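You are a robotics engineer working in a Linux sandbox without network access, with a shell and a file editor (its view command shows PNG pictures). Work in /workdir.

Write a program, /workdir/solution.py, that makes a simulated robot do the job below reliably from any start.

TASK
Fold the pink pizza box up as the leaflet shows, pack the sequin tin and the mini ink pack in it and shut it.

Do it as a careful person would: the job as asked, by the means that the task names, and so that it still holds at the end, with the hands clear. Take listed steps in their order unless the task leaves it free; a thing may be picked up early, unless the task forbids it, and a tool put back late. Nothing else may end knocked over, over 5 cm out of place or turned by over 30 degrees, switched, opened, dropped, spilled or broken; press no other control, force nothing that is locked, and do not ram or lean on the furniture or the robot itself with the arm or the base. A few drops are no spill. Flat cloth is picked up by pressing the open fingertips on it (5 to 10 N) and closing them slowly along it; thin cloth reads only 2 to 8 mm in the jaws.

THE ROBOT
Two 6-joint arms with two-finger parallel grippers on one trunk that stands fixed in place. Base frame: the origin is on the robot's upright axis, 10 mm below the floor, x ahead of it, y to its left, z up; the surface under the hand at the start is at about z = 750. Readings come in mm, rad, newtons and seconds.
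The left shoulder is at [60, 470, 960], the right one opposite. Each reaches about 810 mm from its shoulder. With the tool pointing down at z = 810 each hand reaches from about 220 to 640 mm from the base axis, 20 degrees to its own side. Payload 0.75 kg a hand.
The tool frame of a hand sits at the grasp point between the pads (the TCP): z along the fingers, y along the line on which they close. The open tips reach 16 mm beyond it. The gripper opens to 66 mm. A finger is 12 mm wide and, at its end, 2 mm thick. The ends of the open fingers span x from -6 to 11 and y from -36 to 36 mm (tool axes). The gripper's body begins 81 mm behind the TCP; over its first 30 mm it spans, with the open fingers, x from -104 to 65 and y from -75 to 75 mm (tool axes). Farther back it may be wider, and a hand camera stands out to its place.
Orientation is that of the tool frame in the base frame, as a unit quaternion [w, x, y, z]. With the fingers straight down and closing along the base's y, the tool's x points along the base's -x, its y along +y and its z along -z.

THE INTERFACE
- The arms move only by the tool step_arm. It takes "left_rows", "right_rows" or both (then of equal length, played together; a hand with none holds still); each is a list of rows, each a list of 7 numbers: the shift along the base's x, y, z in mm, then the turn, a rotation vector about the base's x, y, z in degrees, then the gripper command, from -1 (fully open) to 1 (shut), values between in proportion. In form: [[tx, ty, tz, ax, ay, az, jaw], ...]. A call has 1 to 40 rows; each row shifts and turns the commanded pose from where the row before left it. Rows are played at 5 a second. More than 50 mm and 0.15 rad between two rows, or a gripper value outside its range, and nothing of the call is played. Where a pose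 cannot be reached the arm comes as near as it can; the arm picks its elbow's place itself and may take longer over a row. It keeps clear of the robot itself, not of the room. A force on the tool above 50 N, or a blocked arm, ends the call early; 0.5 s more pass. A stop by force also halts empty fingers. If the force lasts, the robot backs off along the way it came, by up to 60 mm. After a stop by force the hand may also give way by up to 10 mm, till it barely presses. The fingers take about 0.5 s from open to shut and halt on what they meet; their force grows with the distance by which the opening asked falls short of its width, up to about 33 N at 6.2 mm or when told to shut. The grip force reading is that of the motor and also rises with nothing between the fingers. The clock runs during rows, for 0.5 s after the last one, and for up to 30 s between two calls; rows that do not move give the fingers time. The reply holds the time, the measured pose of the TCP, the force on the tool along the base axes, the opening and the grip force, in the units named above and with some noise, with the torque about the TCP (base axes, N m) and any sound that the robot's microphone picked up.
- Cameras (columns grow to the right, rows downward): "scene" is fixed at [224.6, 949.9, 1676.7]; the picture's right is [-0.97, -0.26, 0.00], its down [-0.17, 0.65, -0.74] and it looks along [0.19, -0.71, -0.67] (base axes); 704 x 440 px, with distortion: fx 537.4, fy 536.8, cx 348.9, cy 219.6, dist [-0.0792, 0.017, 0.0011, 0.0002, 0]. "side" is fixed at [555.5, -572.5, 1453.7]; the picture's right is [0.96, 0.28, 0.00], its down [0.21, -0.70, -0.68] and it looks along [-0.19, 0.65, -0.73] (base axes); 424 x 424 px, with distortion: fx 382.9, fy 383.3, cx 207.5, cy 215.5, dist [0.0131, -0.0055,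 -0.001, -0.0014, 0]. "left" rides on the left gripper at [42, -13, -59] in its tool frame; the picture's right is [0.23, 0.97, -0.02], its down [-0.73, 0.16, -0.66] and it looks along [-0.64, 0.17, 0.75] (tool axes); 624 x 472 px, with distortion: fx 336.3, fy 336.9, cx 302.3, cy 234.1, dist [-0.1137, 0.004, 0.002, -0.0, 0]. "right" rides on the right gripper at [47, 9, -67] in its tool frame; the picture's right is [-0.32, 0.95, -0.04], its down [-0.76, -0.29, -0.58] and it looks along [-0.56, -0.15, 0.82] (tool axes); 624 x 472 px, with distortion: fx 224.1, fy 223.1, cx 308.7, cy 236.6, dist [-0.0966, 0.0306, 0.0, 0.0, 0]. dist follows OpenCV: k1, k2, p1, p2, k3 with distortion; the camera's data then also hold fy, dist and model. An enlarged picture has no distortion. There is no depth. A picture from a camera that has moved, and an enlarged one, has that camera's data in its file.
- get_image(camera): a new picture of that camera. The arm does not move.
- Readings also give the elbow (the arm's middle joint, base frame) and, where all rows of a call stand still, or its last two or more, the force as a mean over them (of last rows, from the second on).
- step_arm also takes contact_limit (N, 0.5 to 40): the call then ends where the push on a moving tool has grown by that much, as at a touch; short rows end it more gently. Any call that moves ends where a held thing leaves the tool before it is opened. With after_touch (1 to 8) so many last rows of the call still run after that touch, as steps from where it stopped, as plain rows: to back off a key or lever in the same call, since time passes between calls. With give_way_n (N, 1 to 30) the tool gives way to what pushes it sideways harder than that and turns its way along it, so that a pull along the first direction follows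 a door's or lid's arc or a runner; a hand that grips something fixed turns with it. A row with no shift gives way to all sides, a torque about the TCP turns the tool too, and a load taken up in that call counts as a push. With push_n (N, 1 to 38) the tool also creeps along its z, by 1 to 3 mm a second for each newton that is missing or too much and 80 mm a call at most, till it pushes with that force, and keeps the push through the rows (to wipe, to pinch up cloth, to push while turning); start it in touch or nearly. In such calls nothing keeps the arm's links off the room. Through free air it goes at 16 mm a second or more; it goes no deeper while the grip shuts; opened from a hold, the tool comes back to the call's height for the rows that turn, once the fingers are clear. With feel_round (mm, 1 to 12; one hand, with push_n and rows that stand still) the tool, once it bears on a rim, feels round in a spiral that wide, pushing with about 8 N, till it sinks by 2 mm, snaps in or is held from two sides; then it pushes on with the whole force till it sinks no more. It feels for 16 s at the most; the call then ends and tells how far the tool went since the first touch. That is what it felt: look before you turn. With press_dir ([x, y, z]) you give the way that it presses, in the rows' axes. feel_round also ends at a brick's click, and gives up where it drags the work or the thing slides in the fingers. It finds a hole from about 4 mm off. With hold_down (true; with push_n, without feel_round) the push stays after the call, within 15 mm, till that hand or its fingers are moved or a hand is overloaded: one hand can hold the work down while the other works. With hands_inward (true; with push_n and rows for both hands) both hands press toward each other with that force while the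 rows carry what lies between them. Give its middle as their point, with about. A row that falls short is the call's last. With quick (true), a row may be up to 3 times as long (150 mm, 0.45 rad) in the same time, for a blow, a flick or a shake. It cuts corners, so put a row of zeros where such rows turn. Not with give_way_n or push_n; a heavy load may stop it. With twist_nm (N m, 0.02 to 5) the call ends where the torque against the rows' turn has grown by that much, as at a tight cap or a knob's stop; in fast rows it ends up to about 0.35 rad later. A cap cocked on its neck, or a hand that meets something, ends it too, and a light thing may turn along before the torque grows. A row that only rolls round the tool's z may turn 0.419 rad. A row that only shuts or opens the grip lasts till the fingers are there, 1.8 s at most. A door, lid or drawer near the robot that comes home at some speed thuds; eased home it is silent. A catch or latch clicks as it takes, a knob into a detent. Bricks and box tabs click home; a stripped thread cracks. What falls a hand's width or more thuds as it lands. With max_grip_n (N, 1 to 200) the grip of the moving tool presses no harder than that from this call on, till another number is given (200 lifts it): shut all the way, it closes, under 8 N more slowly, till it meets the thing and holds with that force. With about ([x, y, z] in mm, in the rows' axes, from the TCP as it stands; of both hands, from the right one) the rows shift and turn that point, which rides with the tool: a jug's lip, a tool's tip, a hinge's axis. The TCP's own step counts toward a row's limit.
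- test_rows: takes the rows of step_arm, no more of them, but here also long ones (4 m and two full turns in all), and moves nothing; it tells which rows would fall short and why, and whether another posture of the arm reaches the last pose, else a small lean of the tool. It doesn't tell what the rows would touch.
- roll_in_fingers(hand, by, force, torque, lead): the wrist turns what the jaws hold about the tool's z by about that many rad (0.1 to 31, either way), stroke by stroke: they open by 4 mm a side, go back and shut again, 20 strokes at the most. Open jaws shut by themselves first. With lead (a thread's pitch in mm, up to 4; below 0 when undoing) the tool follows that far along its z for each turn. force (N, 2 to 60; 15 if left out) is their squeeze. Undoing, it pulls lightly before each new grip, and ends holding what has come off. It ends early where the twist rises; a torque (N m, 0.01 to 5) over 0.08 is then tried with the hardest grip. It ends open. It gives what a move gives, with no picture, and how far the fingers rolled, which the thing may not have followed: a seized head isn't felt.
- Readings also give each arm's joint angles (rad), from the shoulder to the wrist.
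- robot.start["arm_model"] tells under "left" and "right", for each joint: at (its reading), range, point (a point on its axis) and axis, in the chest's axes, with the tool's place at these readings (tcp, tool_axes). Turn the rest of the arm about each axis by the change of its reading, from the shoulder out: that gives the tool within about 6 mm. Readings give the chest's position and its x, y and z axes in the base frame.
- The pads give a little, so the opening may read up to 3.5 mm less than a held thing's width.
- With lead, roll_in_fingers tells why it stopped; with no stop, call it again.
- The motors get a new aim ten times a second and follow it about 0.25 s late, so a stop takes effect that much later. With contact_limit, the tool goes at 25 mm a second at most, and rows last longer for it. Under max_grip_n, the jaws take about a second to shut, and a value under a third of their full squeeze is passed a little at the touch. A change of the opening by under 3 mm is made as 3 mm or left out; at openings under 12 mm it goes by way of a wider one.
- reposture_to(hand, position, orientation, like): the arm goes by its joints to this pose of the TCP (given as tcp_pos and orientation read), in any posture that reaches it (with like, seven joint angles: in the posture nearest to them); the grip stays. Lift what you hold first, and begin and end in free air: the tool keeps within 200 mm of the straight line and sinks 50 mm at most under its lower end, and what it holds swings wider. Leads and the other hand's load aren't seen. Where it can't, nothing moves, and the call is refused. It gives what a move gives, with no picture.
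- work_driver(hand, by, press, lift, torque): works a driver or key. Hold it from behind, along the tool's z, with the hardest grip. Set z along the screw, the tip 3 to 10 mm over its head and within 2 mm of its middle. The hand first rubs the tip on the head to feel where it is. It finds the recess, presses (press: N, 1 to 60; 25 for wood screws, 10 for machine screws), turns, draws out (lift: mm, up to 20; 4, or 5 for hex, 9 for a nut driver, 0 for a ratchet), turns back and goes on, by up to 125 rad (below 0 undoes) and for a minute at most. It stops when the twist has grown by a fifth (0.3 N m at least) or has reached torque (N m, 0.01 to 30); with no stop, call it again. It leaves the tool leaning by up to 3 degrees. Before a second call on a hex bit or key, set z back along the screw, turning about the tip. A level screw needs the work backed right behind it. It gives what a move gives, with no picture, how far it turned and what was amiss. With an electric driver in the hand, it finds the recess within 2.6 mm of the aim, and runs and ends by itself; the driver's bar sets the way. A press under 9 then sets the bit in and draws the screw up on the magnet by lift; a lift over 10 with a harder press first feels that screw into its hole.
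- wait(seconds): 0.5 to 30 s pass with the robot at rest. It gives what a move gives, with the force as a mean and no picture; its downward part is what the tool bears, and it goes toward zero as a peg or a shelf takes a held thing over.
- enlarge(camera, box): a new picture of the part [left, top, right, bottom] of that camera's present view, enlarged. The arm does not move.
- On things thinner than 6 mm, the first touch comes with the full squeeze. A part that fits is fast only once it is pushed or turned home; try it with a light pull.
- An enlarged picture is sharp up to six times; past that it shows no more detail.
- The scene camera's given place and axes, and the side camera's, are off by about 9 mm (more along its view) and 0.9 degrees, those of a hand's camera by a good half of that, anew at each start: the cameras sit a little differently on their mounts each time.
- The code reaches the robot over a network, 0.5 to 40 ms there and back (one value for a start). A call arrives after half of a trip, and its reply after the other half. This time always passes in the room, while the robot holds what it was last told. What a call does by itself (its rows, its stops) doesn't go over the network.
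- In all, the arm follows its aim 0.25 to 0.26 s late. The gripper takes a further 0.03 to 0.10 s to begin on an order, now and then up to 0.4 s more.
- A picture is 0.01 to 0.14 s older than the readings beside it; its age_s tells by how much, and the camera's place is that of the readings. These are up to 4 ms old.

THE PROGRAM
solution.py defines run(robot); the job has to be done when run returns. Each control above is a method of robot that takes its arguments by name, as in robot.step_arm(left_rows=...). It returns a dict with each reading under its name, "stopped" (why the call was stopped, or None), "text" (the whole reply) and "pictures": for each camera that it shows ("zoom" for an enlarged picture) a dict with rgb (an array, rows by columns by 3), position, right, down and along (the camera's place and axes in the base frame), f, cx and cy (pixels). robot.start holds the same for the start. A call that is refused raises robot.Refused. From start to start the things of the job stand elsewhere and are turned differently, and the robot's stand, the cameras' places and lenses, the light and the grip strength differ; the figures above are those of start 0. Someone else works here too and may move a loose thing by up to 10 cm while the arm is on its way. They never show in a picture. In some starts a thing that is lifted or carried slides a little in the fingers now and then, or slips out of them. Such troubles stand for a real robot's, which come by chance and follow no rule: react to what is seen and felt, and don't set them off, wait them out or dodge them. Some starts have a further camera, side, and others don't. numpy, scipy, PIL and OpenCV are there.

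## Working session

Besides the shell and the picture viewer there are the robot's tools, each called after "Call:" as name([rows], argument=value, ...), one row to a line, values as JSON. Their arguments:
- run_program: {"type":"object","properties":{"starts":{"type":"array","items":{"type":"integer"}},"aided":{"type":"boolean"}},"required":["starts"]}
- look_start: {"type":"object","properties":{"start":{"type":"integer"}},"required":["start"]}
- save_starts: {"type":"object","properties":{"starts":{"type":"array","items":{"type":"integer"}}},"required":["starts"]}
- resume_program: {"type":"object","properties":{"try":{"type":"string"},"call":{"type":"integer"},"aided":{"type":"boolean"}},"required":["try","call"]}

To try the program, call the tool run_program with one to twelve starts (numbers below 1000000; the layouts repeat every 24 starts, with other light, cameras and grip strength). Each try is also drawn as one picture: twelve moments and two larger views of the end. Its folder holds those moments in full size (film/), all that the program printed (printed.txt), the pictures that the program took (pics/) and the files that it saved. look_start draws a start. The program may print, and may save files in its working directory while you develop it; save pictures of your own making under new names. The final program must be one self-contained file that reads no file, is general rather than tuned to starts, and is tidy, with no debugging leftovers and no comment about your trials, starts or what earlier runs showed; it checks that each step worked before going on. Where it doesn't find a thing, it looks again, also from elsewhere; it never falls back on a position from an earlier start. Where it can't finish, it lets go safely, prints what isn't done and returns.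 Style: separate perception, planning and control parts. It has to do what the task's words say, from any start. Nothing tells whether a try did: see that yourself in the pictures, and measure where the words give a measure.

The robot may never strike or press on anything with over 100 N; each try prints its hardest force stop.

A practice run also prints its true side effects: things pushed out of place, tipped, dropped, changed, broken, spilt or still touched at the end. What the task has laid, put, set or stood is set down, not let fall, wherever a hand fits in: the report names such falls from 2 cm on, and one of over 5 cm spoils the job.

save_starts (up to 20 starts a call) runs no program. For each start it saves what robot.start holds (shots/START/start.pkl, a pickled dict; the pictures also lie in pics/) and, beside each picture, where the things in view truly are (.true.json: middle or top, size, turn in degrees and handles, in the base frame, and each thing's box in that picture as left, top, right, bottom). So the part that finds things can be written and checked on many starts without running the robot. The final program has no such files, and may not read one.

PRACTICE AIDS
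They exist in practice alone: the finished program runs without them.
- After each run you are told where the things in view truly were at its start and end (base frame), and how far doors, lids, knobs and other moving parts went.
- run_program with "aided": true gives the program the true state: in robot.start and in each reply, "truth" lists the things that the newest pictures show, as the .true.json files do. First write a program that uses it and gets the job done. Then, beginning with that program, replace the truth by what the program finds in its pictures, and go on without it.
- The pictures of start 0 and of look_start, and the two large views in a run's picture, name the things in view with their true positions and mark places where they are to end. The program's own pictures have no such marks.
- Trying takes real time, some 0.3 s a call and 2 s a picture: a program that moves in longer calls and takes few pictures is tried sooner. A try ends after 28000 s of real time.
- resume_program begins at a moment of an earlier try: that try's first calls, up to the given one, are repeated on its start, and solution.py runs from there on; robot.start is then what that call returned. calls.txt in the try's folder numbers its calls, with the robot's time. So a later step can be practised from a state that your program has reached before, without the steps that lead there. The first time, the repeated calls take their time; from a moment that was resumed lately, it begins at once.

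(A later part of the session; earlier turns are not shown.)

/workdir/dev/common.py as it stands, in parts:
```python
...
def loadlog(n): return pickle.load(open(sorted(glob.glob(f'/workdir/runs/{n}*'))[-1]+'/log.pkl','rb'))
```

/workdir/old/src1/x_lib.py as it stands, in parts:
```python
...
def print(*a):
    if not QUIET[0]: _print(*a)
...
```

```bash
cd /workdir && cat src/c_control.py src/d_planning.py
```

```text
from a_geometry import *
# ======================================================================================
# Control
# ======================================================================================

OPEN, SHUT = 66, 0
GRIP_STIFFNESS = 2.8
JOINT_STIFFNESS = np.array([150, 210, 220, 50, 60, 20.])


class Trouble(Exception):
    """A step could not be done as planned."""


class Way:
    """A waypoint: the hand's pose, its opening, and a downward push at `at` along the tool's y."""

    def __init__(self, T, jaw=None, push=0, at=0, speed=25, spin=6):
        self.T, self.jaw, self.push, self.at, self.speed, self.spin = T, jaw, push, at, speed, spin


class Arm:
    """Turns true poses into rows that make up for the arm's zero errors, sag and friction."""

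    def __init__(self, hand):
        self.hand = hand
        self.zero_error, self.footing = np.zeros(6), np.eye(4)
        self.jaw = OPEN
        self.trim = np.zeros(6)
        self.command = self.aim = self.heading = self.torque = None

    def restart(self, command, joints):
        self.command, self.aim = command, joints
        self.heading, self.torque = np.zeros(6), np.zeros(6)

    def pose_at(self, joints):
        return self.footing @ forward(self.hand, joints + self.zero_error)

    @property
    def target(self):
        return self.pose_at(self.aim)

    def solve(self, T):
        """The joint readings at which the hand truly has this pose, or None."""
        q = inverse(self.hand, inv(self.footing) @ T)
        if q is None:
            return None
        q = q - self.zero_error
        return q if np.all((q > JOINT_LOW) & (q < JOINT_HIGH)) else None

    def rows_to_joints(self, q, push=0, at=0):
        T, points, axes = arm_chain(self.hand, q)
        torque = np.cross(axes, apply(T, at * Y) - points) @ (-push * Z) / 1000
        change = q - self.aim + (torque - self.torque) / JOINT_STIFFNESS
        self.heading = np.clip(self.heading + change / np.radians(0.06), -1, 1)
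        self.aim, self.torque = q, torque
        g = gravity_torques(self.hand, q)
        friction = np.radians([0.18, 0.41 + 0.115 * abs(g[1] - torque[1]), 0.5, 0.17, 0.28, 0.19])
        sag = np.radians([0, 0.17 + 0.18 * g[1], 0.42, 0.8 * g[3], 0.4 * g[4] - 0.06, 0])
        lead = self.trim - sag + friction * self.heading + torque / JOINT_STIFFNESS
        command = forward(self.hand, q + lead) @ inv(TCP_TO_TIP)
        step, rotation = difference(self.command, command)
        self.command = command
        n = int(max(np.linalg.norm(step) / 49, np.linalg.norm(rotation) / 0.148)) + 1
        return [[*map(float, np.r_[step, np.degrees(rotation)] / n), float(1 - 2 * self.jaw / OPEN)]] * n

    def rows_along(self, ways):
        """Rows for straight moves through the waypoints."""
        here, plan = self.target, []
        for way in ways:
            step, rotation = difference(here, way.T)
            n = int(max(np.linalg.norm(step) / way.speed, np.degrees(np.linalg.norm(rotation)) / way.spin)) + 1
            for t in np.arange(1, n + 1) / n:
                q = self.solve(pose(exp(rotation * t) @ here[:3, :3], here[:3, 3] + step * t))
                if q is None or np.abs(q - (plan[-1][0] if plan else self.aim)).max() > 1:
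                    raise Trouble(f'the {self.hand} arm cannot reach {np.round(way.T[:3, 3])}')
                plan.append((q, way))
            here = way.T
        rows = []
        for q, way in plan:
            self.jaw = self.jaw if way.jaw is None else way.jaw
            rows += self.rows_to_joints(q, way.push, way.at)
        return rows

    def rows_swinging(self, T):
        """Rows for a straight move in free air in which the wrist's joints turn evenly."""
        start, end, here = self.aim, self.solve(T), self.target
        if end is None:
            raise Trouble(f'the {self.hand} arm cannot reach {np.round(T[:3, 3])}')
        step = T[:3, 3] - here[:3, 3]
        n = int(max(np.linalg.norm(step) / 28, np.abs(end - start).max() / 0.12)) + 1
        rows = []
        for t in np.arange(1, n + 1) / n:
            even = start + (end - start) * t
            q = self.solve(pose(self.pose_at(even)[:3, :3], here[:3, 3] + step * t))
            rows += self.rows_to_joints(even if q is None or np.abs(q - even).max() > 0.6 else q)
        return rows


class Rig:
    """The robot's two arms."""

    def __init__(self, robot):
        self.robot, self.reply = robot, robot.start
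        self.arms = {hand: Arm(hand) for hand in SHOULDER}
        self.heard = []

    def joints(self, hand):
        return read_joints(self.reply, hand)

    def where(self, hand):
        return self.arms[hand].pose_at(self.joints(hand))

    def target(self, hand):
        return self.arms[hand].target

    def width(self, hand):
        return self.reply[hand + '_grip_width']

    def squeeze(self, hand):
        return self.reply[hand + '_grip_force']

    def reaches(self, hand, *poses):
        return all(self.arms[hand].solve(T) is not None and not meets_platform(T) for T in poses)

    def adopt(self, calibration):
        for hand, arm in self.arms.items():
            arm.zero_error, arm.footing = calibration.zero_error(hand), calibration.footing(hand)

    def anchor(self, hand):
        """In free air: gives the arm an absolute command, from which rows can be reckoned."""
        T = shift(z=15) @ read_tcp(self.reply, hand)
        x, y, z, w = Rotation.from_matrix(T[:3, :3]).as_quat().tolist()
        self.reply = self.robot.reposture_to(hand=hand, position=T[:3, 3].tolist(), orientation=[w, x, y, z])
        self.arms[hand].restart(T, self.joints(hand))

    def play(self, rows):
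        """Plays rows of one or both hands; the one that is done first holds still."""
        count = max(map(len, rows.values()))
        rows = {hand: r + [[0.] * 6 + r[-1][6:]] * (count - len(r)) for hand, r in rows.items()}
        for i in range(0, count, 40):
            self.reply = self.robot.step_arm(**{hand + '_rows': r[i:i + 40] for hand, r in rows.items()})
            fault = self.reply['stopped'] or next((key for key in self.reply if 'out of reach' in key), None)
            if fault:
                for hand in rows:
                    self.arms[hand].restart(read_tcp(self.reply, hand), self.joints(hand))
                raise Trouble(fault)

    def move(self, hand, *ways):
        self.play({hand: self.arms[hand].rows_along(ways)})

    def swing(self, hand, T, jaw=None):
        if jaw is not None:
            self.arms[hand].jaw = jaw
        self.play({hand: self.arms[hand].rows_swinging(T)})

    def travel(self, hand, T, height, jaw=None):
        """Goes up to at least this height, over to the pose, and down to it."""
        arm, here = self.arms[hand], self.target(hand)
        above = shift(z=max(0, height - T[2, 3])) @ T
        if not self.reaches(hand, above, T):
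            raise Trouble(f'the {hand} arm cannot reach {np.round(T[:3, 3])}')
        if here[2, 3] < height - 1:
            self.move(hand, Way(shift(z=height - here[2, 3]) @ here))
        self.swing(hand, above, jaw)
        if height > T[2, 3]:
            self.move(hand, Way(shift(z=min(12, height - T[2, 3])) @ T), Way(T, speed=6))

    def grip(self, hand, jaw):
        self.arms[hand].jaw = jaw
        self.play({hand: [[0.] * 6 + [float(1 - 2 * jaw / OPEN)]] * 2})

    def pinch(self, hand, force):
        """Narrows the jaws till they squeeze with about this force. They cannot move by less than 3 mm."""
        arm = self.arms[hand]
        self.grip(hand, arm.jaw - 3.5)
        for _ in range(4):
            jaw = arm.jaw - (force - self.squeeze(hand)) / GRIP_STIFFNESS
            if abs(jaw - arm.jaw) < 0.7:
                break
            self.grip(hand, max(jaw, arm.jaw) + 3.2)
            self.grip(hand, jaw)

    def let_go(self, hand):
        """After a stop: opens, backs out along the fingers and upward, and starts afresh."""
        self.grip(hand, min(OPEN, max(self.arms[hand].jaw, self.width(hand) + 18)))
        way_out = unit(Z - self.where(hand)[:3, 2])
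        self.reply = self.robot.step_arm(**{hand + '_rows': [
            [*map(float, 12 * way_out), 0., 0., 0., float(1 - 2 * self.arms[hand].jaw / OPEN)]] * 6})
        self.anchor(hand)

    def wait(self, seconds):
        self.reply = self.robot.wait(seconds=seconds)

    def trim(self, hand):
        """In free air: learns by how much the joints miss their aim."""
        arm = self.arms[hand]
        arm.trim = np.clip(arm.trim + 0.8 * (arm.aim - self.joints(hand)), -0.01, 0.01)

    def follow(self, hand, ways, force=12):
        """Goes from waypoint to waypoint, and makes up for the give of the arm up to about this force."""
        arm = self.arms[hand]
        limit = force * np.array([0.6, 0.6, 0.4, 0.2, 0.2, 0.03]) / JOINT_STIFFNESS
        for way in ways:
            self.move(hand, way)
            arm.trim = np.clip(arm.trim + 0.6 * (arm.aim - self.joints(hand)), -limit, limit)
from c_control import *
# ======================================================================================
# Planning: the hands' ways, from the box as it was last seen
# ======================================================================================

TOP = CARD / 2
SURVEY = {LEFT: [(-150, 35, -150, 330), (180, 0, 0, 220), (-90, 0, 0, 180), (-90, 20, 180, 110),
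                 (-90, 25, -90, 130), (-90, 20, 0, 110), (0, 0, 0, 170), (90, 0, 0, 130), (90, 25, 90, 170)],
          RIGHT: [(150, 35, 150, 330), (170, 15, -120, 220), (90, 20, 180, 130), (90, 30, -90, 140),
                  (90, 15, 0, 130), (60, 0, 0, 220), (-10, 15, -120, 180)]}
PARKED = {LEFT: shift(330, 480, 1020) @ attitude(-45), RIGHT: shift(330, -260, 990) @ attitude(90, 15, -105)}


def viewpoint(arm, seat, target, turned, height):
    """A pose of this attitude, `height` over the target, from which the hand's camera sees it."""
    camera = turned @ seat
    place = target - camera[:3, 3] + camera[:3, 2] * (height + camera[2, 3]) / camera[2, 2]
    place[0] = np.clip(place[0], 290, 450)
    outward = (place - SHOULDER[arm.hand]) * [1, 1, 0]
    place += unit(outward) * max(0, 330 - np.linalg.norm(outward))
    for _ in range(50):
        q = arm.solve(shift(*place) @ turned)
        if q is not None and q[2] > 0.7:
            break
        place -= 10 * unit(outward)
    return shift(*place) @ turned


class Straddle:
    """Poses of a hand whose jaws close across a crease, one finger inside it and one outside."""

    def __init__(self, box, name, flip, along=0):
        outline = apply(PANELS[name].unhinge, PANELS[name].corners)
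        self.length, self.flip = outline[:, 0].max(), flip
        self.hinge = box.hinge(name) @ shift(y=outline[outline[:, 0] > self.length - 1, 1].mean() + along)

    def at(self, x, z, tilt=0, beside=0, skew=0):
        """The point `beside` the hand's middle (outward) is at x, z.

        The wrist tilts inward by `tilt` and leans along the crease by `skew`.
        """
        return (self.hinge @ shift(x, 0, z) @ turn(Y, -tilt) @ shift(x=-beside)
                @ turn(X, skew) @ attitude(-90 * self.flip))


def plan_prying(hand, angle, start_tilt=-2.0, tilt=42, push=22, inset=6):
    """One fingertip holds the card down at the crease; the other pinches the flap's edge and lifts it."""
    edge = hand.length * cos(angle)
    gap, x = edge + inset, -inset - 4
    held, outer_tip = gap - 1.2, hand.flip * gap / 2

    def outer(x, z, tilt):
        return hand.at(x, z, tilt, gap / 2)

    def inner(x, z, tilt, width):
        return hand.at(x, z, tilt, -width / 2)

    def lifting(tilts, width):
        return [Way(inner(x, TOP, t, width), push=push - max(0, t - 15) / 4, at=-outer_tip) for t in tilts]

    ready = Way(outer(edge + 6, 6, -7), gap)
    meet = [Way(outer(edge + out, -TOP, t), push=6, at=outer_tip, speed=3, spin=1.5)
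            for out, t in ((6, -7), (-2.5, -7), (-4, start_tilt))]
    meet += [Way(inner(x, TOP, start_tilt, gap), push=force, at=-0.8 * outer_tip) for force in (push / 2, push, push)]
    lift = lifting((*np.arange(start_tilt, 0.1, 0.3), 0.5, 1.4, *np.arange(3, 22, 1.5)), held)
    lift_on = lifting(np.arange(22, tilt + 0.1, 2), held - 3)
    leave = [Way(inner(x, TOP + 1, tilt, held), gap + 5, 4, -outer_tip), Way(inner(x, 3, tilt * 0.4, held), spin=3),
             Way(inner(x + 4, 12, tilt * 0.4, held), speed=4), Way(inner(x + 4, 50, 0, held))]
    return [ready], meet, lift, lift_on, leave


class Fork:
    """The jaws close on the two faces of a half-raised flap, which turns it in line with the fingers."""

    def __init__(self, hand, angle, lean):
        self.hand = hand
        self.depth = depth = min(24, (hand.length * sin(angle) - 1) / cos(lean))
        touch = depth * np.tan(np.radians(90 + lean - angle)) + CARD
        gap = min(OPEN, touch + 24)
        self.ready = [Way(self.holding(angle, lean, gap, 8) @ shift(z=-depth - 8), gap)]
        self.ways = [Way(self.holding(angle, lean, gap, 8), speed=6)]
        for width in np.arange(gap - 3.3, 12, -3.3):
            slack = max(0, width - touch)
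            turned = 90 + lean - np.degrees(np.arctan2(width - slack - CARD, depth))
            self.ways += [Way(self.holding(turned, lean, width, 8 * slack / (gap - touch)), width, speed=8)]
        self.ways += [Way(self.holding(90 + lean, lean), SHUT, speed=8)] * 3

    def holding(self, angle, tilt, width=0, out=0):
        edge = self.hand.length * np.array([cos(angle), sin(angle)]) + (out, 0)
        return self.hand.at(*edge, tilt, width / 2) @ shift(z=self.depth)


def plan_wall_fold(hand, angle, lean, peak):
    fork = Fork(hand, angle, lean)
    bend = [Way(shift(z=1) @ fork.holding(a, a - 90)) for a in np.linspace(90 + lean, peak, 14)]
    back = [Way(shift(z=1) @ fork.holding(a, a - 90)) for a in np.linspace(peak, 0.6 * peak, 11)]
    return fork.ready, fork.ways + bend, back + plan_leaving(back[-1].T, fork.depth)


def plan_raising(box, flip, peak, end_lean, lean=-35):
    """Takes the front flap by its end and draws the front wall up by it."""
    fork = Fork(Straddle(box, 'inner wall', flip), box['inner wall'], lean)
    held = inv(box.but({'inner wall': 90 + lean}).placed['inner wall']) @ fork.ways[-1].T

    def way(front, slope):
        bent = box.but({'front wall': front, 'inner wall': slope - front})
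        return Way(bent.placed['inner wall'] @ held, speed=5)

    lift = [way(peak * t, 90 + lean + (end_lean - lean) * t * t) for t in np.linspace(0, 1, 12)]
    back = [way(peak * (1 - 0.45 * t), 90 + end_lean + (lean - end_lean) * t) for t in np.linspace(0, 1, 6)]
    return fork.ready, fork.ways + lift, back + plan_leaving(back[-1].T, fork.depth)


def on_edge(box, name, point, depth, skew=0, flip=1):
    """The hand on the two faces of a panel, `depth` past a point (flat x, y) of its edge.

    Without skew the fingers point at the panel's crease; skew turns them in the panel's plane.
    """
    flat = shift(*point) @ pose(PANELS[name].hinge[:3, :3]) @ turn(Z, skew)
    return box.placed[name] @ flat @ turn(Y, 90) @ attitude(90 * flip) @ shift(z=depth)


def plan_taking(T, depth, gap=26):
    return [Way(T @ shift(z=-depth - 12), gap)], [Way(T, speed=10)] + [Way(T, SHUT)] * 4


def plan_leaving(T, depth, gap=26):
    return [Way(T, gap)] * 3 + [Way(T @ shift(z=-depth - 15), speed=12)]


def plan_carry(box, goal, side, skew, flip, lift=5):
    """Takes the box by a side wall to its goal."""
    name, point = side + ' side', (SIDES[side] * (HALF_WIDTH + WALL), 25)
    spin = wrap(goal['yaw'] - box['yaw'])
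    start, end = (apply(b.frame, 50 * Y) for b in (box, goal))
    held = inv(box.frame @ shift(y=50)) @ on_edge(box, name, point, 26, skew, flip)
    path = [shift(*start + t * (end - start)) @ turn(Z, box['yaw'] + t * spin) @ held for t in np.linspace(0, 1, 8)]
    carry = [Way(shift(z=lift) @ T, speed=12, spin=4) for T in path]
    return (*plan_taking(path[0], 26), carry, [Way(path[-1], speed=6)] + plan_leaving(path[-1], 26))


def plan_pressing(box, x, y, turned, gap, push):
    """Two fingertips hold the flat card down."""
    T = box.frame @ shift(x, y, TOP + 6 * abs(turned[2, 0])) @ turned
    return [Way(shift(z=9) @ T, gap)], [Way(T, speed=3)] + [Way(T, push=push)] * 2


def plan_ear(box, name, peak, flip):
    """Takes an ear by its faces from above and turns it about its crease."""
    side, end, _ = name.split()
    s, e = SIDES[side], 1 if end == 'back' else -1
    upright = box.but({side + ' side': max(box[side + ' side'], 84)})

    def holding(angle):
        return on_edge(upright.but({name: angle}), name, (s * 131.7, e * 98), 22, -90 * s * e, flip)

    fold = [Way(holding(a), spin=8) for a in np.linspace(box[name], peak, 19)]
    back = [Way(holding(a), spin=8) for a in np.linspace(peak, 0.6 * peak, 8)]
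    return (*plan_taking(fold[0].T, 22), fold, back + plan_leaving(back[-1].T, 22))


def plan_rolling(box, flip, skew, lever=42):
    """One finger pushes the front flap up and rolls it over; the other backs the front wall."""
    hand = Straddle(box, 'front wall', flip, skew / 3)

    def way(x, z, lean, back=9, **more):
        width = min((back - x) / cos(lean), OPEN) if x < 0 else 48
        return Way(hand.at(x, z, -lean, -width / 2, skew * (1 - (lean / 45) ** 2)), width, **more)

    first = box['front wall']
    ready = way(112, 90 * sin(first), 42)
    sweep = [way(90 * cos(a), 90 * sin(a), 42, speed=6) for a in np.linspace(first, 88, 7)]
    roll = []
    for angle in range(20, 166, 8):
        x, z = -(lever + angle / 60) * sin(angle) - angle / 36, WALL + lever * cos(angle)
        lean = np.interp(angle, (50, 90, 140), (42, 22, 0))
        roll.append(way(x, z, lean, np.interp(angle, (20, 50, 90, 120), (21, 8, 8, 4)), speed=4))
    clamp = [Way(way(-5.6, WALL - lever, 0, 0.8).T, SHUT)] * 4
    leave = [Way(clamp[0].T, 24)] * 3 + [Way(shift(z=60) @ clamp[0].T, speed=12)]
    return [ready], sweep, roll, clamp, leave


def plan_steadying(box, side, y, skew, flip, angle=90.5, push=6, depth=26):
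    """Holds a side wall upright, and the box down by it."""
    name = side + ' side'
    start, end = (on_edge(b, name, (SIDES[side] * (HALF_WIDTH + WALL), y), depth, skew * SIDES[side], flip)
                  for b in (box, box.but({name: angle})))
    ready, take = plan_taking(start, depth)
    return ready, take + [Way(end, speed=3), Way(end, push=push)], plan_leaving(end, depth)
```

```bash
cd /workdir && cat src/e_job.py dev/hooks.py dev/lib.py dev/e3.py dev/x.sh dev/feas.py dev/mont.py dev/common.py
```

```text
from b_perception import *
from d_planning import *
# ======================================================================================
# The job: look, plan, move, check
# ======================================================================================


class Job:
    def __init__(self, robot):
        self.rig = Rig(robot)
        self.eyes = Eyes(robot, self.rig)
        self.box = None

    def go_look(self, hand, target, turned, height):
        seat = self.eyes.wide[hand].seat
        self.rig.swing(hand, viewpoint(self.rig.arms[hand], seat, target, turned, height), OPEN)

    def survey(self):
        """Finds the flat blank, and calibrates arms and cameras on views of it."""
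        rig, eyes = self.rig, self.eyes
        for hand in SHOULDER:
            rig.anchor(hand)
            rig.swing(hand, PARKED[hand], OPEN)
        found, middle = [], np.array([380., 170, TABLE_GUESS])
        for hand in SHOULDER:
            for *turned, height in SURVEY[hand]:
                self.go_look(hand, middle, attitude(*turned), height)
                rig.grip(hand, OPEN)
                view = eyes.view(hand)
                T = eyes.calibration.camera(view)
                known = sum(edges.view.camera == hand for edges in found)
                blank = self.box if known else find_blank(view, T, middle[2])
                edges = resect(view, T, blank)
                if edges:
                    found.append(edges)
                    if known in (0, 2):
                        eyes.calibration, self.box = calibrate(found, self.box or blank)
                        middle = apply(self.box.frame, [0, 50, 0]) * [1, 1, 0] + TABLE_GUESS * Z
            rig.swing(hand, PARKED[hand])
        for camera in eyes.fixed:
            view = eyes.close_up(camera, self.box.all_corners())
            found.append(resect(view, view.seat, self.box, (70, 40, 20, 10, 5, 3)))
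        eyes.calibration, self.box = calibrate([edges for edges in found if edges], self.box)
        rig.adopt(eyes.calibration)

    @property
    def clear_height(self):
        return max(self.box.top, self.box['z'] + 40) + 25

    def take_views(self):
        rig, corners = self.rig, self.box.all_corners()
        middle = (corners.min(0) + corners.max(0)) / 2
        T = viewpoint(rig.arms[LEFT], self.eyes.wide[LEFT].seat, middle, attitude(-95, 12, -80), 270)
        rig.travel(LEFT, T, self.clear_height, OPEN)
        rig.grip(LEFT, OPEN)
        return [self.eyes.close_up(camera, corners) for camera in (LEFT, RIGHT, 'scene')]

    def can_follow(self, hand, plan):
        start = plan[0][0].T
        above = shift(z=max(0, self.clear_height - start[2, 3])) @ start
        return self.rig.reaches(hand, above, *(way.T for part in plan for way in part))

    def begin(self, hand, plans):
        """Takes the first plan that the arm can follow, goes to its start and gives its other parts."""
        for plan in plans:
            if self.can_follow(hand, plan):
                start = plan[0][0]
                self.rig.travel(hand, start.T, self.clear_height, start.jaw)
                self.rig.trim(hand)
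                return plan[1:]
        raise Trouble(f'the {hand} arm cannot reach its work')

    def withdraw(self, hand):
        self.rig.travel(hand, PARKED[hand], self.clear_height, OPEN)

    def until(self, done, action, failure, tries=4):
        """Acts and looks until the pictures show that it has worked."""
        for attempt in range(tries):
            if done(attempt):
                return
            try:
                action(attempt)
            except Trouble as trouble:
                print('Trying again:', trouble)
                self.recover()
            self.look()
        if not done(tries):
            raise Trouble(failure)

    def recover(self):
        for hand in SHOULDER:
            if self.rig.where(hand)[2, 3] < self.clear_height:
                self.rig.let_go(hand)
            else:
                self.rig.anchor(hand)
        self.withdraw(RIGHT)

    def straddles(self, name):
        return sorted((Straddle(self.box, name, flip) for flip in (1, -1)), key=lambda hand: -hand.at(0, 0)[1, 0])

    def pry(self, name):
        rig = self.rig
        meet, lift, lift_on, leave = self.begin(LEFT, [plan_prying(hand, self.box[name]) for hand in self.straddles(name)])
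        rig.move(LEFT, *meet)
        rig.pinch(LEFT, 8.5)
        show(rig, LEFT, 'pinch', self.box.hinge(name))
        rig.move(LEFT, *lift)
        show(rig, LEFT, 'half', self.box.hinge(name))
        for _ in range(2):
            if rig.squeeze(LEFT) < 9:
                rig.grip(LEFT, rig.arms[LEFT].jaw - 3.2)
        rig.move(LEFT, *lift_on)
        rig.wait(15)
        show(rig, LEFT, 'peak', self.box.hinge(name))
        rig.move(LEFT, *leave)

    def stand_up(self, name, wanted, peak=134):
        """Folds a flap up from the table until it stays at the wanted angle."""
        rig, peaks, tried = self.rig, [], [0]

        def fold(attempt):
            angle = self.box[name]
            top = peak + min(4 * len(peaks), 8) if angle > 30 else 100
            leans = [max(angle - 90, min(angle - slope, -10)) for slope in (48, 44, 40, 36)[:2 + attempt // 2]]
            plans = [plan_wall_fold(hand, angle, lean, top) for lean in leans for hand in self.straddles(name)
                     if angle > 30 or angle > max(13, tried[0] + 1)]
            if not any(self.can_follow(LEFT, plan) for plan in plans):
                tried[0] = 0
                return self.pry(name)
            tried[0] = angle
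            if angle > 30:
                peaks.append(top)
            bend, leave = self.begin(LEFT, plans)
            rig.move(LEFT, *bend)
            rig.wait(15 if angle > 30 else 1)
            show(rig, LEFT, 'fork', self.box.hinge(name))
            rig.move(LEFT, *leave)

        self.until(lambda _: self.box[name] > wanted - 2 * len(peaks), fold, f'the {name} does not stay up', 10)

    def carry(self, goal, side='right'):
        plans = [plan_carry(self.box, self.box.but(goal), side, skew, flip) for skew in (0, 20, -20) for flip in (1, -1)]
        self.rig.move(LEFT, *sum(self.begin(LEFT, plans), []))
        self.look()

    def fold_ear(self, name, peak=130):
        rig = self.rig
        plans = sorted((plan_ear(self.box, name, peak, flip) for flip in (1, -1)), key=lambda plan: plan[0][0].T[1, 0])
        take, fold, back = self.begin(LEFT, plans)
        rig.move(LEFT, *take, *fold)
        rig.wait(10)
        show(rig, LEFT, 'ear')
        rig.move(LEFT, *back)

# ---------------- dev hooks (never part of the final program)
import pickle, glob, time, sys, traceback
np.set_printoptions(precision=1, suppress=True, linewidth=220)
RESUME = None
def f0(a): return ' '.join('%.0f' % x for x in np.ravel(a))
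def f1(a): return ' '.join('%.1f' % x for x in np.ravel(a))
def ab(n): return ''.join(w[0] for w in n.split()).upper()
class Tap:
    def __init__(s, robot):
        s._r = robot; s.start = robot.start; s.Refused = robot.Refused; s.log = [('start', {}, robot.start)]; s.n0 = 0; s.T = {}; s.fresh = []; s.upd(robot.start); s.notes = []
    def upd(s, r):
        if 'truth' in r: s.fresh = []
        for t in r.get('truth', []): n = t['name'].replace('pink pizza box ', ''); s.T[n] = t; s.fresh.append(n)
    @property
    def n(s): return s.n0 + len(s.log) - 1
    def __getattr__(s, n):
        def f(**k):
            r = getattr(s._r, n)(**k); s.log.append((n, k, r)); s.upd(r)
            for key in r:
                if not key.startswith(('left_', 'right_', 'chest', 'time', 'text', 'stopped', 'truth', 'pictures', 'taken', 'stops')) and 'allow a turn' not in key and n != 'enlarge': print(s.n, key, r[key])
            return r
        return f
TAP = None
def true_box(z):
    b = TAP.T['pink pizza box']
    return Box({'x': b['centre'][0], 'y': b['centre'][1], 'z': z, 'yaw': b['yaw'], **{n: TAP.T[n]['now'] for n in HINGES if n in TAP.T}})
def truth_line():
    if 'pink pizza box' not in TAP.T: return ''
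    b = TAP.T['pink pizza box']
    return 'box ' + f0([*b['centre'], b['yaw'], b['tilt']]) + ' ' + ' '.join(f"{ab(n)}{TAP.T[n]['now']:.0f}" for n in HINGES if n in TAP.T and abs(TAP.T[n]['now']) > 1.5)
def show(rig, h, tag='', B=np.eye(4)):
    M, C = rig.where(h), rig.target(h)
    print(TAP.n, tag, h[0], 'e', f1(B[:3, :3].T @ (M[:3, 3] - C[:3, 3])), 'F', f0(rig.reply[h + '_force']), 'w%.1f/%.0f' % (rig.width(h), rig.squeeze(h)), truth_line())
class _P(pickle.Pickler):
    def persistent_id(s, o):
        if o is TAP: return 'TAP'
        if isinstance(o, type) and globals().get(o.__name__) is o and o.__module__ == __name__: return o.__name__
class _U(pickle.Unpickler):
    def persistent_load(s, p): return globals()[p]
def save(state, tag=''):
    with open(f'state{TAP.n}.pkl', 'wb') as f: _P(f).dump((state, TAP.T))
    print('[%d %s]' % (TAP.n, tag))
def load():
    state, T = _U(open(glob.glob(f'/workdir/runs/{RESUME[0]}*/state{RESUME[1]}.pkl')[0], 'rb')).load()
    TAP.n0 = RESUME[1]; TAP.T = {**T, **TAP.T}
    return state
def run(robot):
    global TAP
    TAP = Tap(robot)
    try: main(TAP)
    finally: pickle.dump(TAP.log, open('log.pkl', 'wb')); _P(open('notes.pkl', 'wb')).dump(TAP.notes)
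def truth_mapped(job):
    t = true_box(job.box['z']); T = job.fix @ t.frame
    return t.but({'x': T[0, 3], 'y': T[1, 3], 'yaw': bearing(T[:3, 0])})
def aided_look(job, *a, **k):
    views = job.take_views(); t = truth_mapped(job)
    job.box = fit_edges(views, job.eyes.calibration, t, {'x': 5, 'y': 5, 'yaw': 2}, (5, 3, 2))
    TAP.notes.append(('look', len(TAP.log), job.box.values, job.eyes.calibration.errors))
    print('   ', truth_line())
    return job.box
Job.look = aided_look
def begin(robot):
    if RESUME: return load()
    job = Job(robot); job.survey(); job.fix = job.box.frame @ inv(true_box(job.box['z']).frame); save(job, 'survey')
    return job
def drag(job, x, y, yaw):
    rig = job.rig; B = job.box.frame; G = job.box.but({'x': x, 'y': y, 'yaw': yaw}).frame; K = lambda z: shift(0, 50, z) @ attitude(-90)
    rig.travel(LEFT, B @ K(9), job.clear_height, OPEN)
    rig.move(LEFT, Way(B @ K(.8), speed=3), *[Way(B @ K(.8), push=8)] * 2, Way(G @ K(.8), push=8, speed=10), Way(G @ K(60)))
def snap(job, cam='side', r=90, at=(0, 0, 30)):
    job.eyes.close_up(cam, apply(job.box.frame, [at]), r)
def tips(rig, hand, tag=''):
    M = inv(hand.hinge) @ rig.where(LEFT); w = rig.width(LEFT); A, B = (apply(M, s * hand.flip * w / 2 * Y) for s in (-1, 1))
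    return '%s A %.1f %.1f B %.1f %.1f t%.1f w%.1f/%.0f' % (tag, A[0], A[2], B[0], B[2], np.degrees(np.arctan2(B[2] - A[2], B[0] - A[0])), w, rig.squeeze(LEFT))
def tipzoom(job, hand, side=1, r=12):
    job.eyes.close_up(LEFT, apply(job.rig.where(LEFT), [side * hand.flip * job.rig.width(LEFT) / 2 * Y]), r)
RESUME=('047',345)
def main(robot):
    job = begin(robot); rig = job.rig
    hold, off = job.begin(LEFT, [plan_steadying(job.box, 'right', 28, 30, f) for f in (1, -1)]); rig.move(LEFT, *hold); show(rig, LEFT, 'hold')
    H = job.box.hinge('front wall')
    sweep, roll, clamp, leave = job.begin(RIGHT, [plan_rolling(job.box, f, k) for k in (20, 30) for f in (1, -1)])
    rig.move(RIGHT, *sweep); show(rig, RIGHT, '', H)
    for i in range(0, len(roll), 2):
        rig.follow(RIGHT, roll[i:i + 2], 6); show(rig, RIGHT, '', H)
    rig.move(RIGHT, *clamp); show(rig, RIGHT, '', H); snap(job, 'side', 90, (0, -65, 40)); snap(job, 'scene', 70, (0, -65, 40))
    save(job); rig.arms[RIGHT].trim *= 0
    rig.move(RIGHT, *leave); job.withdraw(RIGHT); rig.move(LEFT, *off); job.look(); save(job)
#!/bin/sh
# usage: x.sh < experiment   (builds a dev solution.py)
cd /workdir; (cat src/?_*.py | grep -v '^from [a-z]_[a-z]* import'; cat dev/hooks.py dev/lib.py; cat) > solution.py
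from common import *
from d_planning import *
ARMS={h:Arm(h) for h in SHOULDER}
def ok(hand,plan,top=830):
    s=plan[0][0].T; Ts=[shift(z=max(0,top-s[2,3]))@s]+[w.T for p in plan for w in p]
    qs=[ARMS[hand].solve(T) for T in Ts]
    if any(q is None for q in qs) or any(meets_platform(T) for T in Ts): return False
    return min(q[2] for q in qs)>np.radians(11+22) and np.abs(np.diff(qs,axis=0)).max()<1.5
def chart(f,yaws=(0,),xs=range(450,290,-20),ys=range(300,60,-20),**v):
    print('    ',' | '.join(('yaw %d'%a).ljust(len(ys)) for a in yaws),' y',ys)
    for x in xs: print(x,'',' | '.join(''.join(str(f(Box(dict(x=x,y=y,z=742,yaw=a,**v)))) for y in ys) for a in yaws))
import sys,glob,cv2,numpy as np,os
# mont.py run pattern cols width [slice]
run=sorted(glob.glob(f'/workdir/runs/{sys.argv[1]}*'))[-1]
fs=sorted(sum([glob.glob(f'{run}/pics/*{p}*.png') if '/' not in p else glob.glob(f'{run}/{p}') for p in sys.argv[2].split(',')],[]))
if len(sys.argv)>5: fs=eval('fs['+sys.argv[5]+']') if ':' in sys.argv[5] else [fs[int(i)] for i in sys.argv[5].split(',')]
c=int(sys.argv[3]);w=int(sys.argv[4]);h=w*3//4
ims=[]
for f in fs:
    a=cv2.imread(f); s=min(w/a.shape[1],h/a.shape[0]); a=cv2.resize(a,None,fx=s,fy=s,interpolation=cv2.INTER_AREA)[:h,:w]
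    o=np.zeros((h,w,3),np.uint8);o[:a.shape[0],:a.shape[1]]=a; cv2.putText(o,os.path.basename(f)[:-4],(3,14),0,.5,(0,255,255));ims.append(o)
while len(ims)%c: ims.append(ims[0]*0)
cv2.imwrite('/workdir/dev/a.png',np.vstack([np.hstack(ims[i:i+c]) for i in range(0,len(ims),c)]))
import json,glob,pickle,numpy as np
def truth(s):
    T={}
    for f in sorted(glob.glob(f'/workdir/shots/{s}/pics/*.true.json')):
        for t in json.load(open(f))['things']: T[t['name']]=t
    return T
def start(s): return pickle.load(open(f'/workdir/shots/{s}/start.pkl','rb'))
import sys; sys.path.append('/workdir/src')
np.set_printoptions(precision=2,suppress=True,linewidth=200)
def loadlog(n): return pickle.load(open(sorted(glob.glob(f'/workdir/runs/{n}*'))[-1]+'/log.pkl','rb'))
```

```bash
cd /workdir && cat src/b_perception.py; ls runs | tail -5; cat runs/048*/printed.txt; ls runs/048*/ runs/048*/film
```

```text
from a_geometry import *
# ======================================================================================
# Perception
# ======================================================================================

TABLE_GUESS = 742


def sample(image, uv):
    uv = np.asarray(uv, np.float32)
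    return cv2.remap(image, uv[..., 0], uv[..., 1], cv2.INTER_LINEAR, borderMode=cv2.BORDER_REPLICATE)


class View:
    """One picture with its lens and the camera's given seat on its hand or in the room."""

    def __init__(self, camera, picture, reading):
        self.camera, self.rgb = camera, picture['rgb']
        U, _, V = np.linalg.svd(np.array([picture['right'], picture['down'], picture['along']], float).T)
        self.seat = pose(U @ V, picture['position'])
        self.joints = {hand: read_joints(reading, hand) for hand in SHOULDER}
        self.widths = {hand: reading[hand + '_grip_width'] for hand in SHOULDER}
        if camera in SHOULDER:
            self.seat = inv(read_tcp(reading, camera) @ TCP_TO_TIP) @ self.seat
        self.focal = np.array([picture['f'], picture.get('fy', picture['f'])], float)
        self.centre = np.array([picture['cx'], picture['cy']], float)
        self.dist = np.array(picture.get('dist', np.zeros(5)), float)
        self.size = np.array(self.rgb.shape[1::-1])
        smooth = cv2.GaussianBlur(self.rgb.astype(np.float32), (0, 0), 0.7)
        logs = np.log(smooth + 8)
        self.pink = logs @ np.float32([0.45, -1, 0.55])
        self.light = logs.mean(2)
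        self.dark = (smooth.max(2) < 62).astype(np.uint8)
        self.robot = cv2.dilate(cv2.erode(self.dark, np.ones((7, 7))), np.ones((11, 11)))

    def project(self, T, points):
        """Pixels of points as seen from the camera pose T; far off the picture if behind it."""
        C = (np.asarray(points, float) - T[:3, 3]) @ T[:3, :3]
        k1, k2, p1, p2, k3 = self.dist
        depth = np.maximum(C[..., 2], 1e-2)
        x, y = C[..., 0] / depth, C[..., 1] / depth
        r2 = np.minimum(x * x + y * y, 2.6)
        k = 1 + r2 * (k1 + r2 * (k2 + r2 * k3))
        a, b = np.clip(x, -2, 2), np.clip(y, -2, 2)
        u = x * k + 2 * p1 * a * b + p2 * (r2 + 2 * a * a)
        v = y * k + 2 * p2 * a * b + p1 * (r2 + 2 * b * b)
        return np.clip(np.stack([u, v], -1) * self.focal + self.centre, -2e4, 2e4)

    def rays(self, T, uv):
        K = np.array([[self.focal[0], 0, self.centre[0]], [0, self.focal[1], self.centre[1]], [0, 0, 1]])
        xy = cv2.undistortPoints(np.asarray(uv, float).reshape(-1, 1, 2), K, self.dist).reshape(-1, 2)
        return np.c_[xy, np.ones(len(xy))] @ T[:3, :3].T

    def shows(self, uv):
        """Whether pixels are in the picture and not taken by the robot's dark body."""
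        inside = np.all((uv > 2) & (uv < self.size - 3), -1)
        at = np.clip(np.round(uv).astype(int), 0, self.size - 1)
        return inside & (self.robot[at[..., 1], at[..., 0]] == 0)


def edge_samples(step=4):
    """Points along the cut edges of the flat blank: panel number, place, direction, outward normal."""
    rows = []
    for number, panel in enumerate(PANELS.values()):
        for i in panel.cut:
            n = int(np.linalg.norm(panel.edges[i]) / step)
            for t in (np.arange(n) + 0.5) / max(n, 1):
                point = panel.corners[i] + t * panel.edges[i]
                if panel is PANELS['inner wall'] and i == 2 and 28 < abs(point[0]) < 62:
                    point = point + 2 * panel.normals[i]
                rows.append((number, point, unit(panel.edges[i]), panel.normals[i]))
    return [np.array(column) for column in zip(*rows)]


EDGE_PANEL, EDGE_POINT, EDGE_ALONG, EDGE_OUT = edge_samples()


def place_points(box, panels, points):
    T = np.array([box.placed[name] for name in PANELS])[panels]
    return np.einsum('nij,nj->ni', T[:, :3, :3], points) + T[:, :3, 3]


def first_hits(box, eye, points):
    """For rays from the eye through the points: how far along (1 at the point) each meets each panel."""
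    hits = np.full((len(PANELS), len(points)), np.inf)
    for number, (name, panel) in enumerate(PANELS.items()):
        T = inv(box.placed[name])
        start, rays = apply(T, eye), (points - eye) @ T[:3, :3].T
        t = -start[2] / np.where(np.abs(rays[:, 2]) < 1e-9, 1e-9, rays[:, 2])
        met = start + rays * t[:, None]
        inside = np.all(met @ panel.normals.T <= (panel.corners * panel.normals).sum(1), 1) & (t > 0)
        hits[number, inside] = t[inside]
    return hits


class Edges:
    """The box's cut edges that were found in a view, within `reach` pixels of where they were expected."""

    def __init__(self, view, T, box, reach):
        self.view = view
        eye = T[:3, 3]
        facing = np.array([np.sign(apply(inv(box.placed[name]), eye)[2]) for name in PANELS])
        points = EDGE_POINT + np.outer(facing[EDGE_PANEL], Z) * CARD / 2
        placed = place_points(box, EDGE_PANEL, points)
        uv = view.project(T, placed)
        along = unit(view.project(T, place_points(box, EDGE_PANEL, points + EDGE_ALONG)) - uv)
        normal = along[:, ::-1] * [1, -1]
        outward = ((view.project(T, place_points(box, EDGE_PANEL, points + EDGE_OUT)) - uv) * normal).sum(1)
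        normal *= np.sign(outward)[:, None]
        hits = first_hits(box, eye, placed)
        hits[EDGE_PANEL, np.arange(len(placed))] = np.inf
        window = int(np.clip(reach / 2, 3, 8))
        beyond = eye + view.rays(T, np.clip(uv + normal * (window + 1), -50, view.size + 50))
        outline = np.isinf(first_hits(box, eye, beyond).min(0))
        keep = (hits.min(0) > 1) & view.shows(uv) & outline
        self.expected = int(keep.sum())
        uv, normal = uv[keep], normal[keep]
        offset, found = self.search(view, uv, normal, reach, window)
        self.panels, self.points = EDGE_PANEL[keep][found], points[keep][found]
        self.normal, self.pixels = normal[found], (uv + normal * offset[:, None])[found]

    @staticmethod
    def search(view, uv, normal, reach, window):
        if not len(uv):
            return np.zeros(0), np.zeros(0, bool)
        steps = np.arange(-reach - window, reach + window + 0.1, 0.5)
        line = uv[:, None] + normal[:, None] * steps[:, None]
        k = 2 * window
        kernel = np.r_[np.ones(k), 0, -np.ones(k)].astype(np.float32)[None] / k
        drop = cv2.filter2D(sample(view.pink, line), -1, kernel)
        clear = cv2.erode(view.shows(line).astype(np.uint8), np.ones((1, 2 * k + 1)))
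        drop, steps = (drop * clear)[:, k:-k], steps[k:-k]
        best = np.clip(drop.argmax(1), 2, len(steps) - 3)
        a, b, c = (drop[np.arange(len(uv)), best + i] for i in (-2, 0, 2))
        return steps[best] + np.clip(0.5 * (a - c) / np.minimum(a - 2 * b + c, -1e-6), -1, 1), b > 0.06

    def misses(self, T, box):
        uv = self.view.project(T, place_points(box, self.panels, self.points))
        return ((uv - self.pixels) * self.normal).sum(1)


def soften(residuals, scale):
    """Residuals whose squares sum to the Cauchy loss."""
    return np.sign(residuals) * np.sqrt(np.log1p((residuals / scale) ** 2))


def solve(residuals, spread, start=None, rounds=6):
    """Gauss-Newton steps for unknowns that have a normal prior of this spread about zero."""
    spread = np.asarray(spread, float)
    start = np.zeros(len(spread)) if start is None else start / spread
    return spread * least_squares(lambda x: np.r_[residuals(x * spread), x], start,
                                  diff_step=None, max_nfev=rounds, method='trf', x_scale=3).x


def table_grid(z, cell):
    x, y = np.meshgrid(np.arange(0, 860, cell), np.arange(-620, 800, cell), indexing='ij')
    return np.stack([x, y, np.full(x.shape, z)], -1).astype(float)


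def find_blank(view, T, z, cell=4):
    """The place of the flat blank on the table that best explains the pink in a view."""
    grid = table_grid(z, cell)
    uv = view.project(T, grid)
    seen, pink = view.shows(uv).astype(np.float32), sample(view.pink, uv)
    size, best = 2 * int(330 / cell) + 1, (-np.inf, None)
    for yaw in range(-180, 180, 6):
        blank, shape = Box({'x': 0, 'y': 0, 'z': 0, 'yaw': yaw}), np.zeros((size, size), np.float32)
        for name in PANELS:
            cv2.fillConvexPoly(shape, np.round(blank.corners(name)[:, 1::-1] / cell + size // 2).astype(np.int32), 1)
        ring = cv2.dilate(shape, cv2.getStructuringElement(cv2.MORPH_ELLIPSE, (17, 17))) - shape
        (n_in, s_in), (n_out, s_out) = ([cv2.filter2D(image, -1, mask, borderType=cv2.BORDER_CONSTANT)
                                         for image in (seen, pink * seen)] for mask in (shape, ring))
        n_in, n_out = np.maximum(n_in, 1), np.maximum(n_out, 1)
        score = (s_in / n_in - s_out / n_out) * np.sqrt(n_in * n_out / (n_in + n_out))
        if score.max() > best[0]:
            x, y, _ = grid.reshape(-1, 3)[score.argmax()]
            best = score.max(), Box({'x': x, 'y': y, 'z': z, 'yaw': yaw})
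    return best[1]


def resect(view, T, box, reaches=(40, 24, 12, 6, 3)):
    """Moves the camera till the box's edges fit. Gives them, or None if too few of them fit."""
    x = np.zeros(6)
    for reach in reaches:
        edges = Edges(view, T @ small_motion(x), box, reach)
        if len(edges.pixels) < 30:
            return None
        x = solve(lambda x: soften(edges.misses(T @ small_motion(x), box), max(0.7, reach / 6)),
                  [0.06] * 3 + [15] * 3, x, 15)
    good = np.abs(edges.misses(T @ small_motion(x), box)) < 1.5
    return edges if good.sum() > max(40, 0.6 * edges.expected) else None


class Calibration:
    """How far the joints' zeros, the cameras and the right shoulder are from where they are read."""

    def __init__(self, errors=None):
        self.errors = errors or {}

    def zero_error(self, hand):
        return self.errors.get(hand + ' joints', np.zeros(6))

    def footing(self, hand):
        return small_motion(self.errors.get(hand + ' shoulder', np.zeros(6)))

    def hand(self, hand, joints):
        return self.footing(hand) @ forward(hand, joints + self.zero_error(hand))

    def seat(self, view):
        error = self.errors.get(view.camera, np.zeros(6))
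        return pose(exp(error[:3]) @ view.seat[:3, :3], view.seat[:3, 3] + error[3:])

    def camera(self, view):
        if view.camera not in SHOULDER:
            return self.seat(view)
        return self.hand(view.camera, view.joints[view.camera]) @ self.seat(view)


def calibrate(all_edges, blank):
    """Finds the calibration and the blank's place with which all views of the blank agree."""
    spreads = {}
    for camera in sorted({edges.view.camera for edges in all_edges}):
        spreads[camera] = [0.01] * 3 + [8] * 3
        if camera in SHOULDER:
            spreads[camera + ' joints'] = [0.01] * 3 + [0.04] * 3
        if camera == RIGHT:
            spreads[camera + ' shoulder'] = [0.002] * 3 + [6] * 3

    def unpack(x):
        moved = blank.but({key: blank[key] + d for key, d in zip(('x', 'y', 'z', 'yaw'), x)})
        return Calibration(dict(zip(spreads, x[4:].reshape(-1, 6)))), moved

    def residuals(x, scale):
        calibration, box = unpack(x)
        return np.concatenate([0.5 * soften(edges.misses(calibration.camera(edges.view), box), scale)
                               for edges in all_edges])

    x, spread = None, np.r_[60, 60, 15, 10, np.concatenate(list(spreads.values()))]
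    for scale in (20, 4, 1):
        x = solve(lambda x: residuals(x, scale), spread, x, 12)
    return unpack(x)


def fit_edges(views, calibration, box, spreads, reaches=(10, 6, 3, 2)):
    """Adjusts the values named in `spreads` till the box's edges fit the views. Reaches are in mm."""
    cameras = [calibration.camera(view) for view in views]
    scales = [view.focal[0] / np.linalg.norm(T[:3, 3] - box.frame[:3, 3]) for view, T in zip(views, cameras)]

    def changed(x):
        return box.but({key: box[key] + d for key, d in zip(spreads, x)})

    def misses(box):
        return np.concatenate([edges.misses(T, box) / scale for edges, T, scale in zip(found, cameras, scales)])

    x = np.zeros(len(spreads))
    for reach in reaches:
        found = [Edges(view, T, changed(x), int(reach * scale) + 2) for view, T, scale in zip(views, cameras, scales)]
        x = solve(lambda x: soften(misses(changed(x)), max(0.8, reach / 4)), list(spreads.values()), x)
    return changed(x)


class Eyes:
    """Takes pictures."""

    def __init__(self, robot, rig):
        self.robot, self.rig = robot, rig
        self.calibration = Calibration()
        self.wide = {camera: View(camera, picture, robot.start) for camera, picture in robot.start['pictures'].items()}
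        self.fixed = [camera for camera in self.wide if camera not in SHOULDER]

    def view(self, camera):
        return View(camera, self.robot.get_image(camera=camera)['pictures'][camera], self.rig.reply)

    def close_up(self, camera, points, margin=45):
        """A view that is enlarged round these points."""
        wide = self.wide[camera]
        T = self.calibration.seat(wide)
        if camera in SHOULDER:
            T = self.calibration.hand(camera, self.rig.joints(camera)) @ T
        uv = wide.project(T, points)
        pad = margin * wide.focal[0] / np.linalg.norm(points.mean(0) - T[:3, 3])
        share = max(((np.ptp(uv, axis=0) + 2 * pad) / wide.size).max(), 1 / 6)
        if share > 0.75:
            return self.view(camera)
        size = wide.size * share
        corner = np.clip((uv.min(0) + uv.max(0) - size) / 2, 0, wide.size - size)
        reply = self.robot.enlarge(camera=camera, box=[int(v) for v in (*corner, *(corner + size))])
        return View(camera, reply['pictures']['zoom'], self.rig.reply)
044_start0
045_start0
046_start0
047_start0
048_start0
348 hold l e 2.1 -1.1 3.7 F 10 -5 16 w0.9/32 box 367 121 750 8 0 FW33 IW7 LS80 LFE87 LBE87 RS91 RFE88 RBE87
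351  r e 0.1 1.6 1.6 F -8 -10 3 w47.8/0 box 367 121 750 8 0 FW84 WT5 IW13 LS80 LFE88 LBE87 RS91 RFE90 RBE87
353  r e 0.7 1.4 0.4 F -7 -11 4 w51.7/0 box 367 121 750 8 0 FW90 WT10 IW23 LS80 LFE92 LBE87 RS91 RFE90 RBE87
355  r e -0.3 2.1 0.7 F -9 -13 2 w54.6/0 box 367 121 750 8 0 FW91 WT19 IW32 LS80 LFE94 LBE87 RS91 RFE90 RBE87
357  r e -0.1 1.2 4.4 F 0 -3 -4 w57.5/0 box 367 121 750 8 0 FW91 WT25 IW39 LS81 LFE95 LBE87 RS91 RFE90 RBE87
359  r e 0.5 -0.5 -0.9 F -6 -12 4 w60.4/0 box 367 121 750 8 0 FW90 WT23 IW63 LS82 LFE95 LBE87 RS91 RFE90 RBE87
361  r e -0.3 0.6 1.5 F -7 -17 7 w56.8/0 box 366 121 750 8 0 FW91 WT19 IW78 LS83 LFE95 LBE87 RS91 RFE110 RBE87
363  r e -0.1 -1.7 -2.0 F -8 -16 3 w50.8/0 box 366 121 750 8 0 FW90 WT22 IW94 LS84 LFE91 LBE87 RS91 RFE90 RBE87
Traceback (most recent call last):
  File "solution.py", line 1134, in run
    try: main(TAP)
         ~~~~^^^^^
  File "solution.py", line 1169, in main
    rig.follow(RIGHT, roll[i:i + 2], 6); show(rig, RIGHT, '', H)
    ~~~~~~~~~~^^^^^^^^^^^^^^^^^^^^^^^^^
  File "solution.py", line 743, in follow
    self.move(hand, way)
    ~~~~~~~~~^^^^^^^^^^^
  File "solution.py", line 688, in move
    self.play({hand: self.arms[hand].rows_along(ways)})
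    ~~~~~~~~~^^^^^^^^^^^^^^^^^^^^^^^^^^^^^^^^^^^^^^^^^^
  File "solution.py", line 685, in play
    raise Trouble(fault)
<run_path>.Trouble: stopped in row 1 (right hand): the held thing left the tool; the commanded pose is now the measured one
runs/048_start0/:
calls.txt
film
film.png
log.pkl
notes.pkl
pics
printed.txt
solution.py

runs/048_start0/film:
00_597s.png
01_632s.png
02_632s.png
03_666s.png
04_707s.png
05_745s.png
06_745s.png
07_785s.png
08_830s.png
09_873s.png
10_873s.png
11_881s.png
```

View /workdir/start0/pics/000_scene.png

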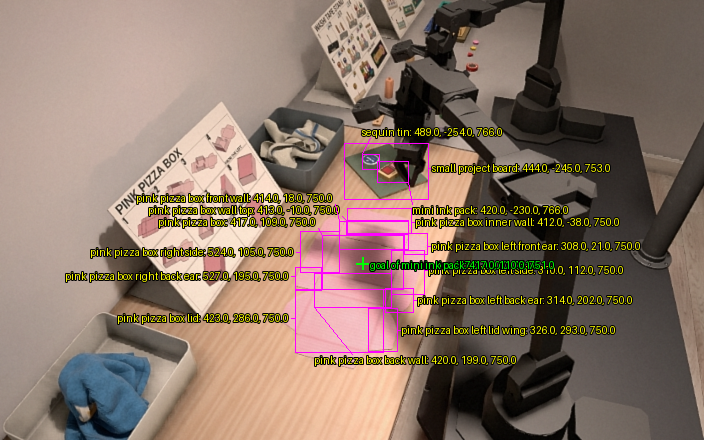

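```bash
cd /workdir/dev && python -c "
from common import *
L=loadlog('048')
for n,k,r in L[-7:]:
    print(n,[np.round(x,2).tolist() for x in k.get('right_rows',[])], r['right_tcp_pos'], r['right_grip_width'], r['right_grip_force'], r['time'])
print(L[-1][2]['text'][:1500])
"
```

```text
step_arm [[-3.25, -0.67, -19.98, -2.95, -0.41, -0.72, -0.8], [-2.59, -0.6, -14.66, -2.68, -0.59, -0.75, -0.8]] [377.4, 68.6, 820.7] 60.5 0.8 874.3
step_arm [[-2.95, 1.26, -4.34, -4.27, -2.06, -0.83, -0.8]] [375.5, 69.9, 816.2] 60.4 0.1 875.1
step_arm [[-1.16, 2.32, -2.95, -3.58, -2.54, -0.9, -0.79]] [374.1, 72.0, 814.1] 60.2 0.1 875.8
step_arm [[-1.29, 2.08, -3.92, -3.36, -1.92, -0.79, -0.75]] [372.9, 75.1, 811.6] 56.8 0.0 876.5
step_arm [[-1.24, 1.21, -4.68, -3.45, -1.57, -0.47, -0.67]] [370.1, 76.4, 803.7] 53.9 0.0 877.7
step_arm [[0.06, 0.63, -2.77, -3.19, -1.38, -0.34, -0.57]] [368.7, 77.3, 800.3] 50.8 0.1 879.0
step_arm [[0.43, 0.49, -2.53, -3.22, -1.27, -0.13, -0.46]] [368.3, 77.6, 797.5] 46.6 27.2 880.7
time: 880.7
left_tcp_pos: [438.5, 153.9, 794.9]
left_orientation: [0.17, 0.726, -0.64, 0.188]
left_force: [1.2, 1.1, 3.8]
left_ft_torque: [0.28, 0.2, -0.13]
left_grip_width: 0.9
left_grip_force: 33.3
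left_joint angles: [0.538, 0.576, 0.0, 1.772, 0.757, 0.606, 1.639]
left_elbow: [243.4, 361.0, 1179.0]
right_tcp_pos: [368.3, 77.6, 797.5]
right_orientation: [0.15, -0.027, 0.981, 0.118]
right_force: [1.3, 4.9, 3.3]
right_ft_torque: [-0.76, -0.12, -0.24]
right_grip_width: 46.6
right_grip_force: 27.2
right_joint angles: [1.107, 0.944, 0.0, 0.984, -0.195, 0.867, 1.15]
right_elbow: [184.9, -222.1, 1088.1]
right joints allow a turn about the tool's z of: [1.92, -4.189]
chest position: [-0.1, 0.1, 960.0]
chest axes: [[1.0, 0.0, 0.0002], [0.0, 1.0, 0.0], [-0.0002, 0.0, 1.0]]
stopped in row 1 (right hand): the held thing left the tool; the commanded pose is now the measured one
```

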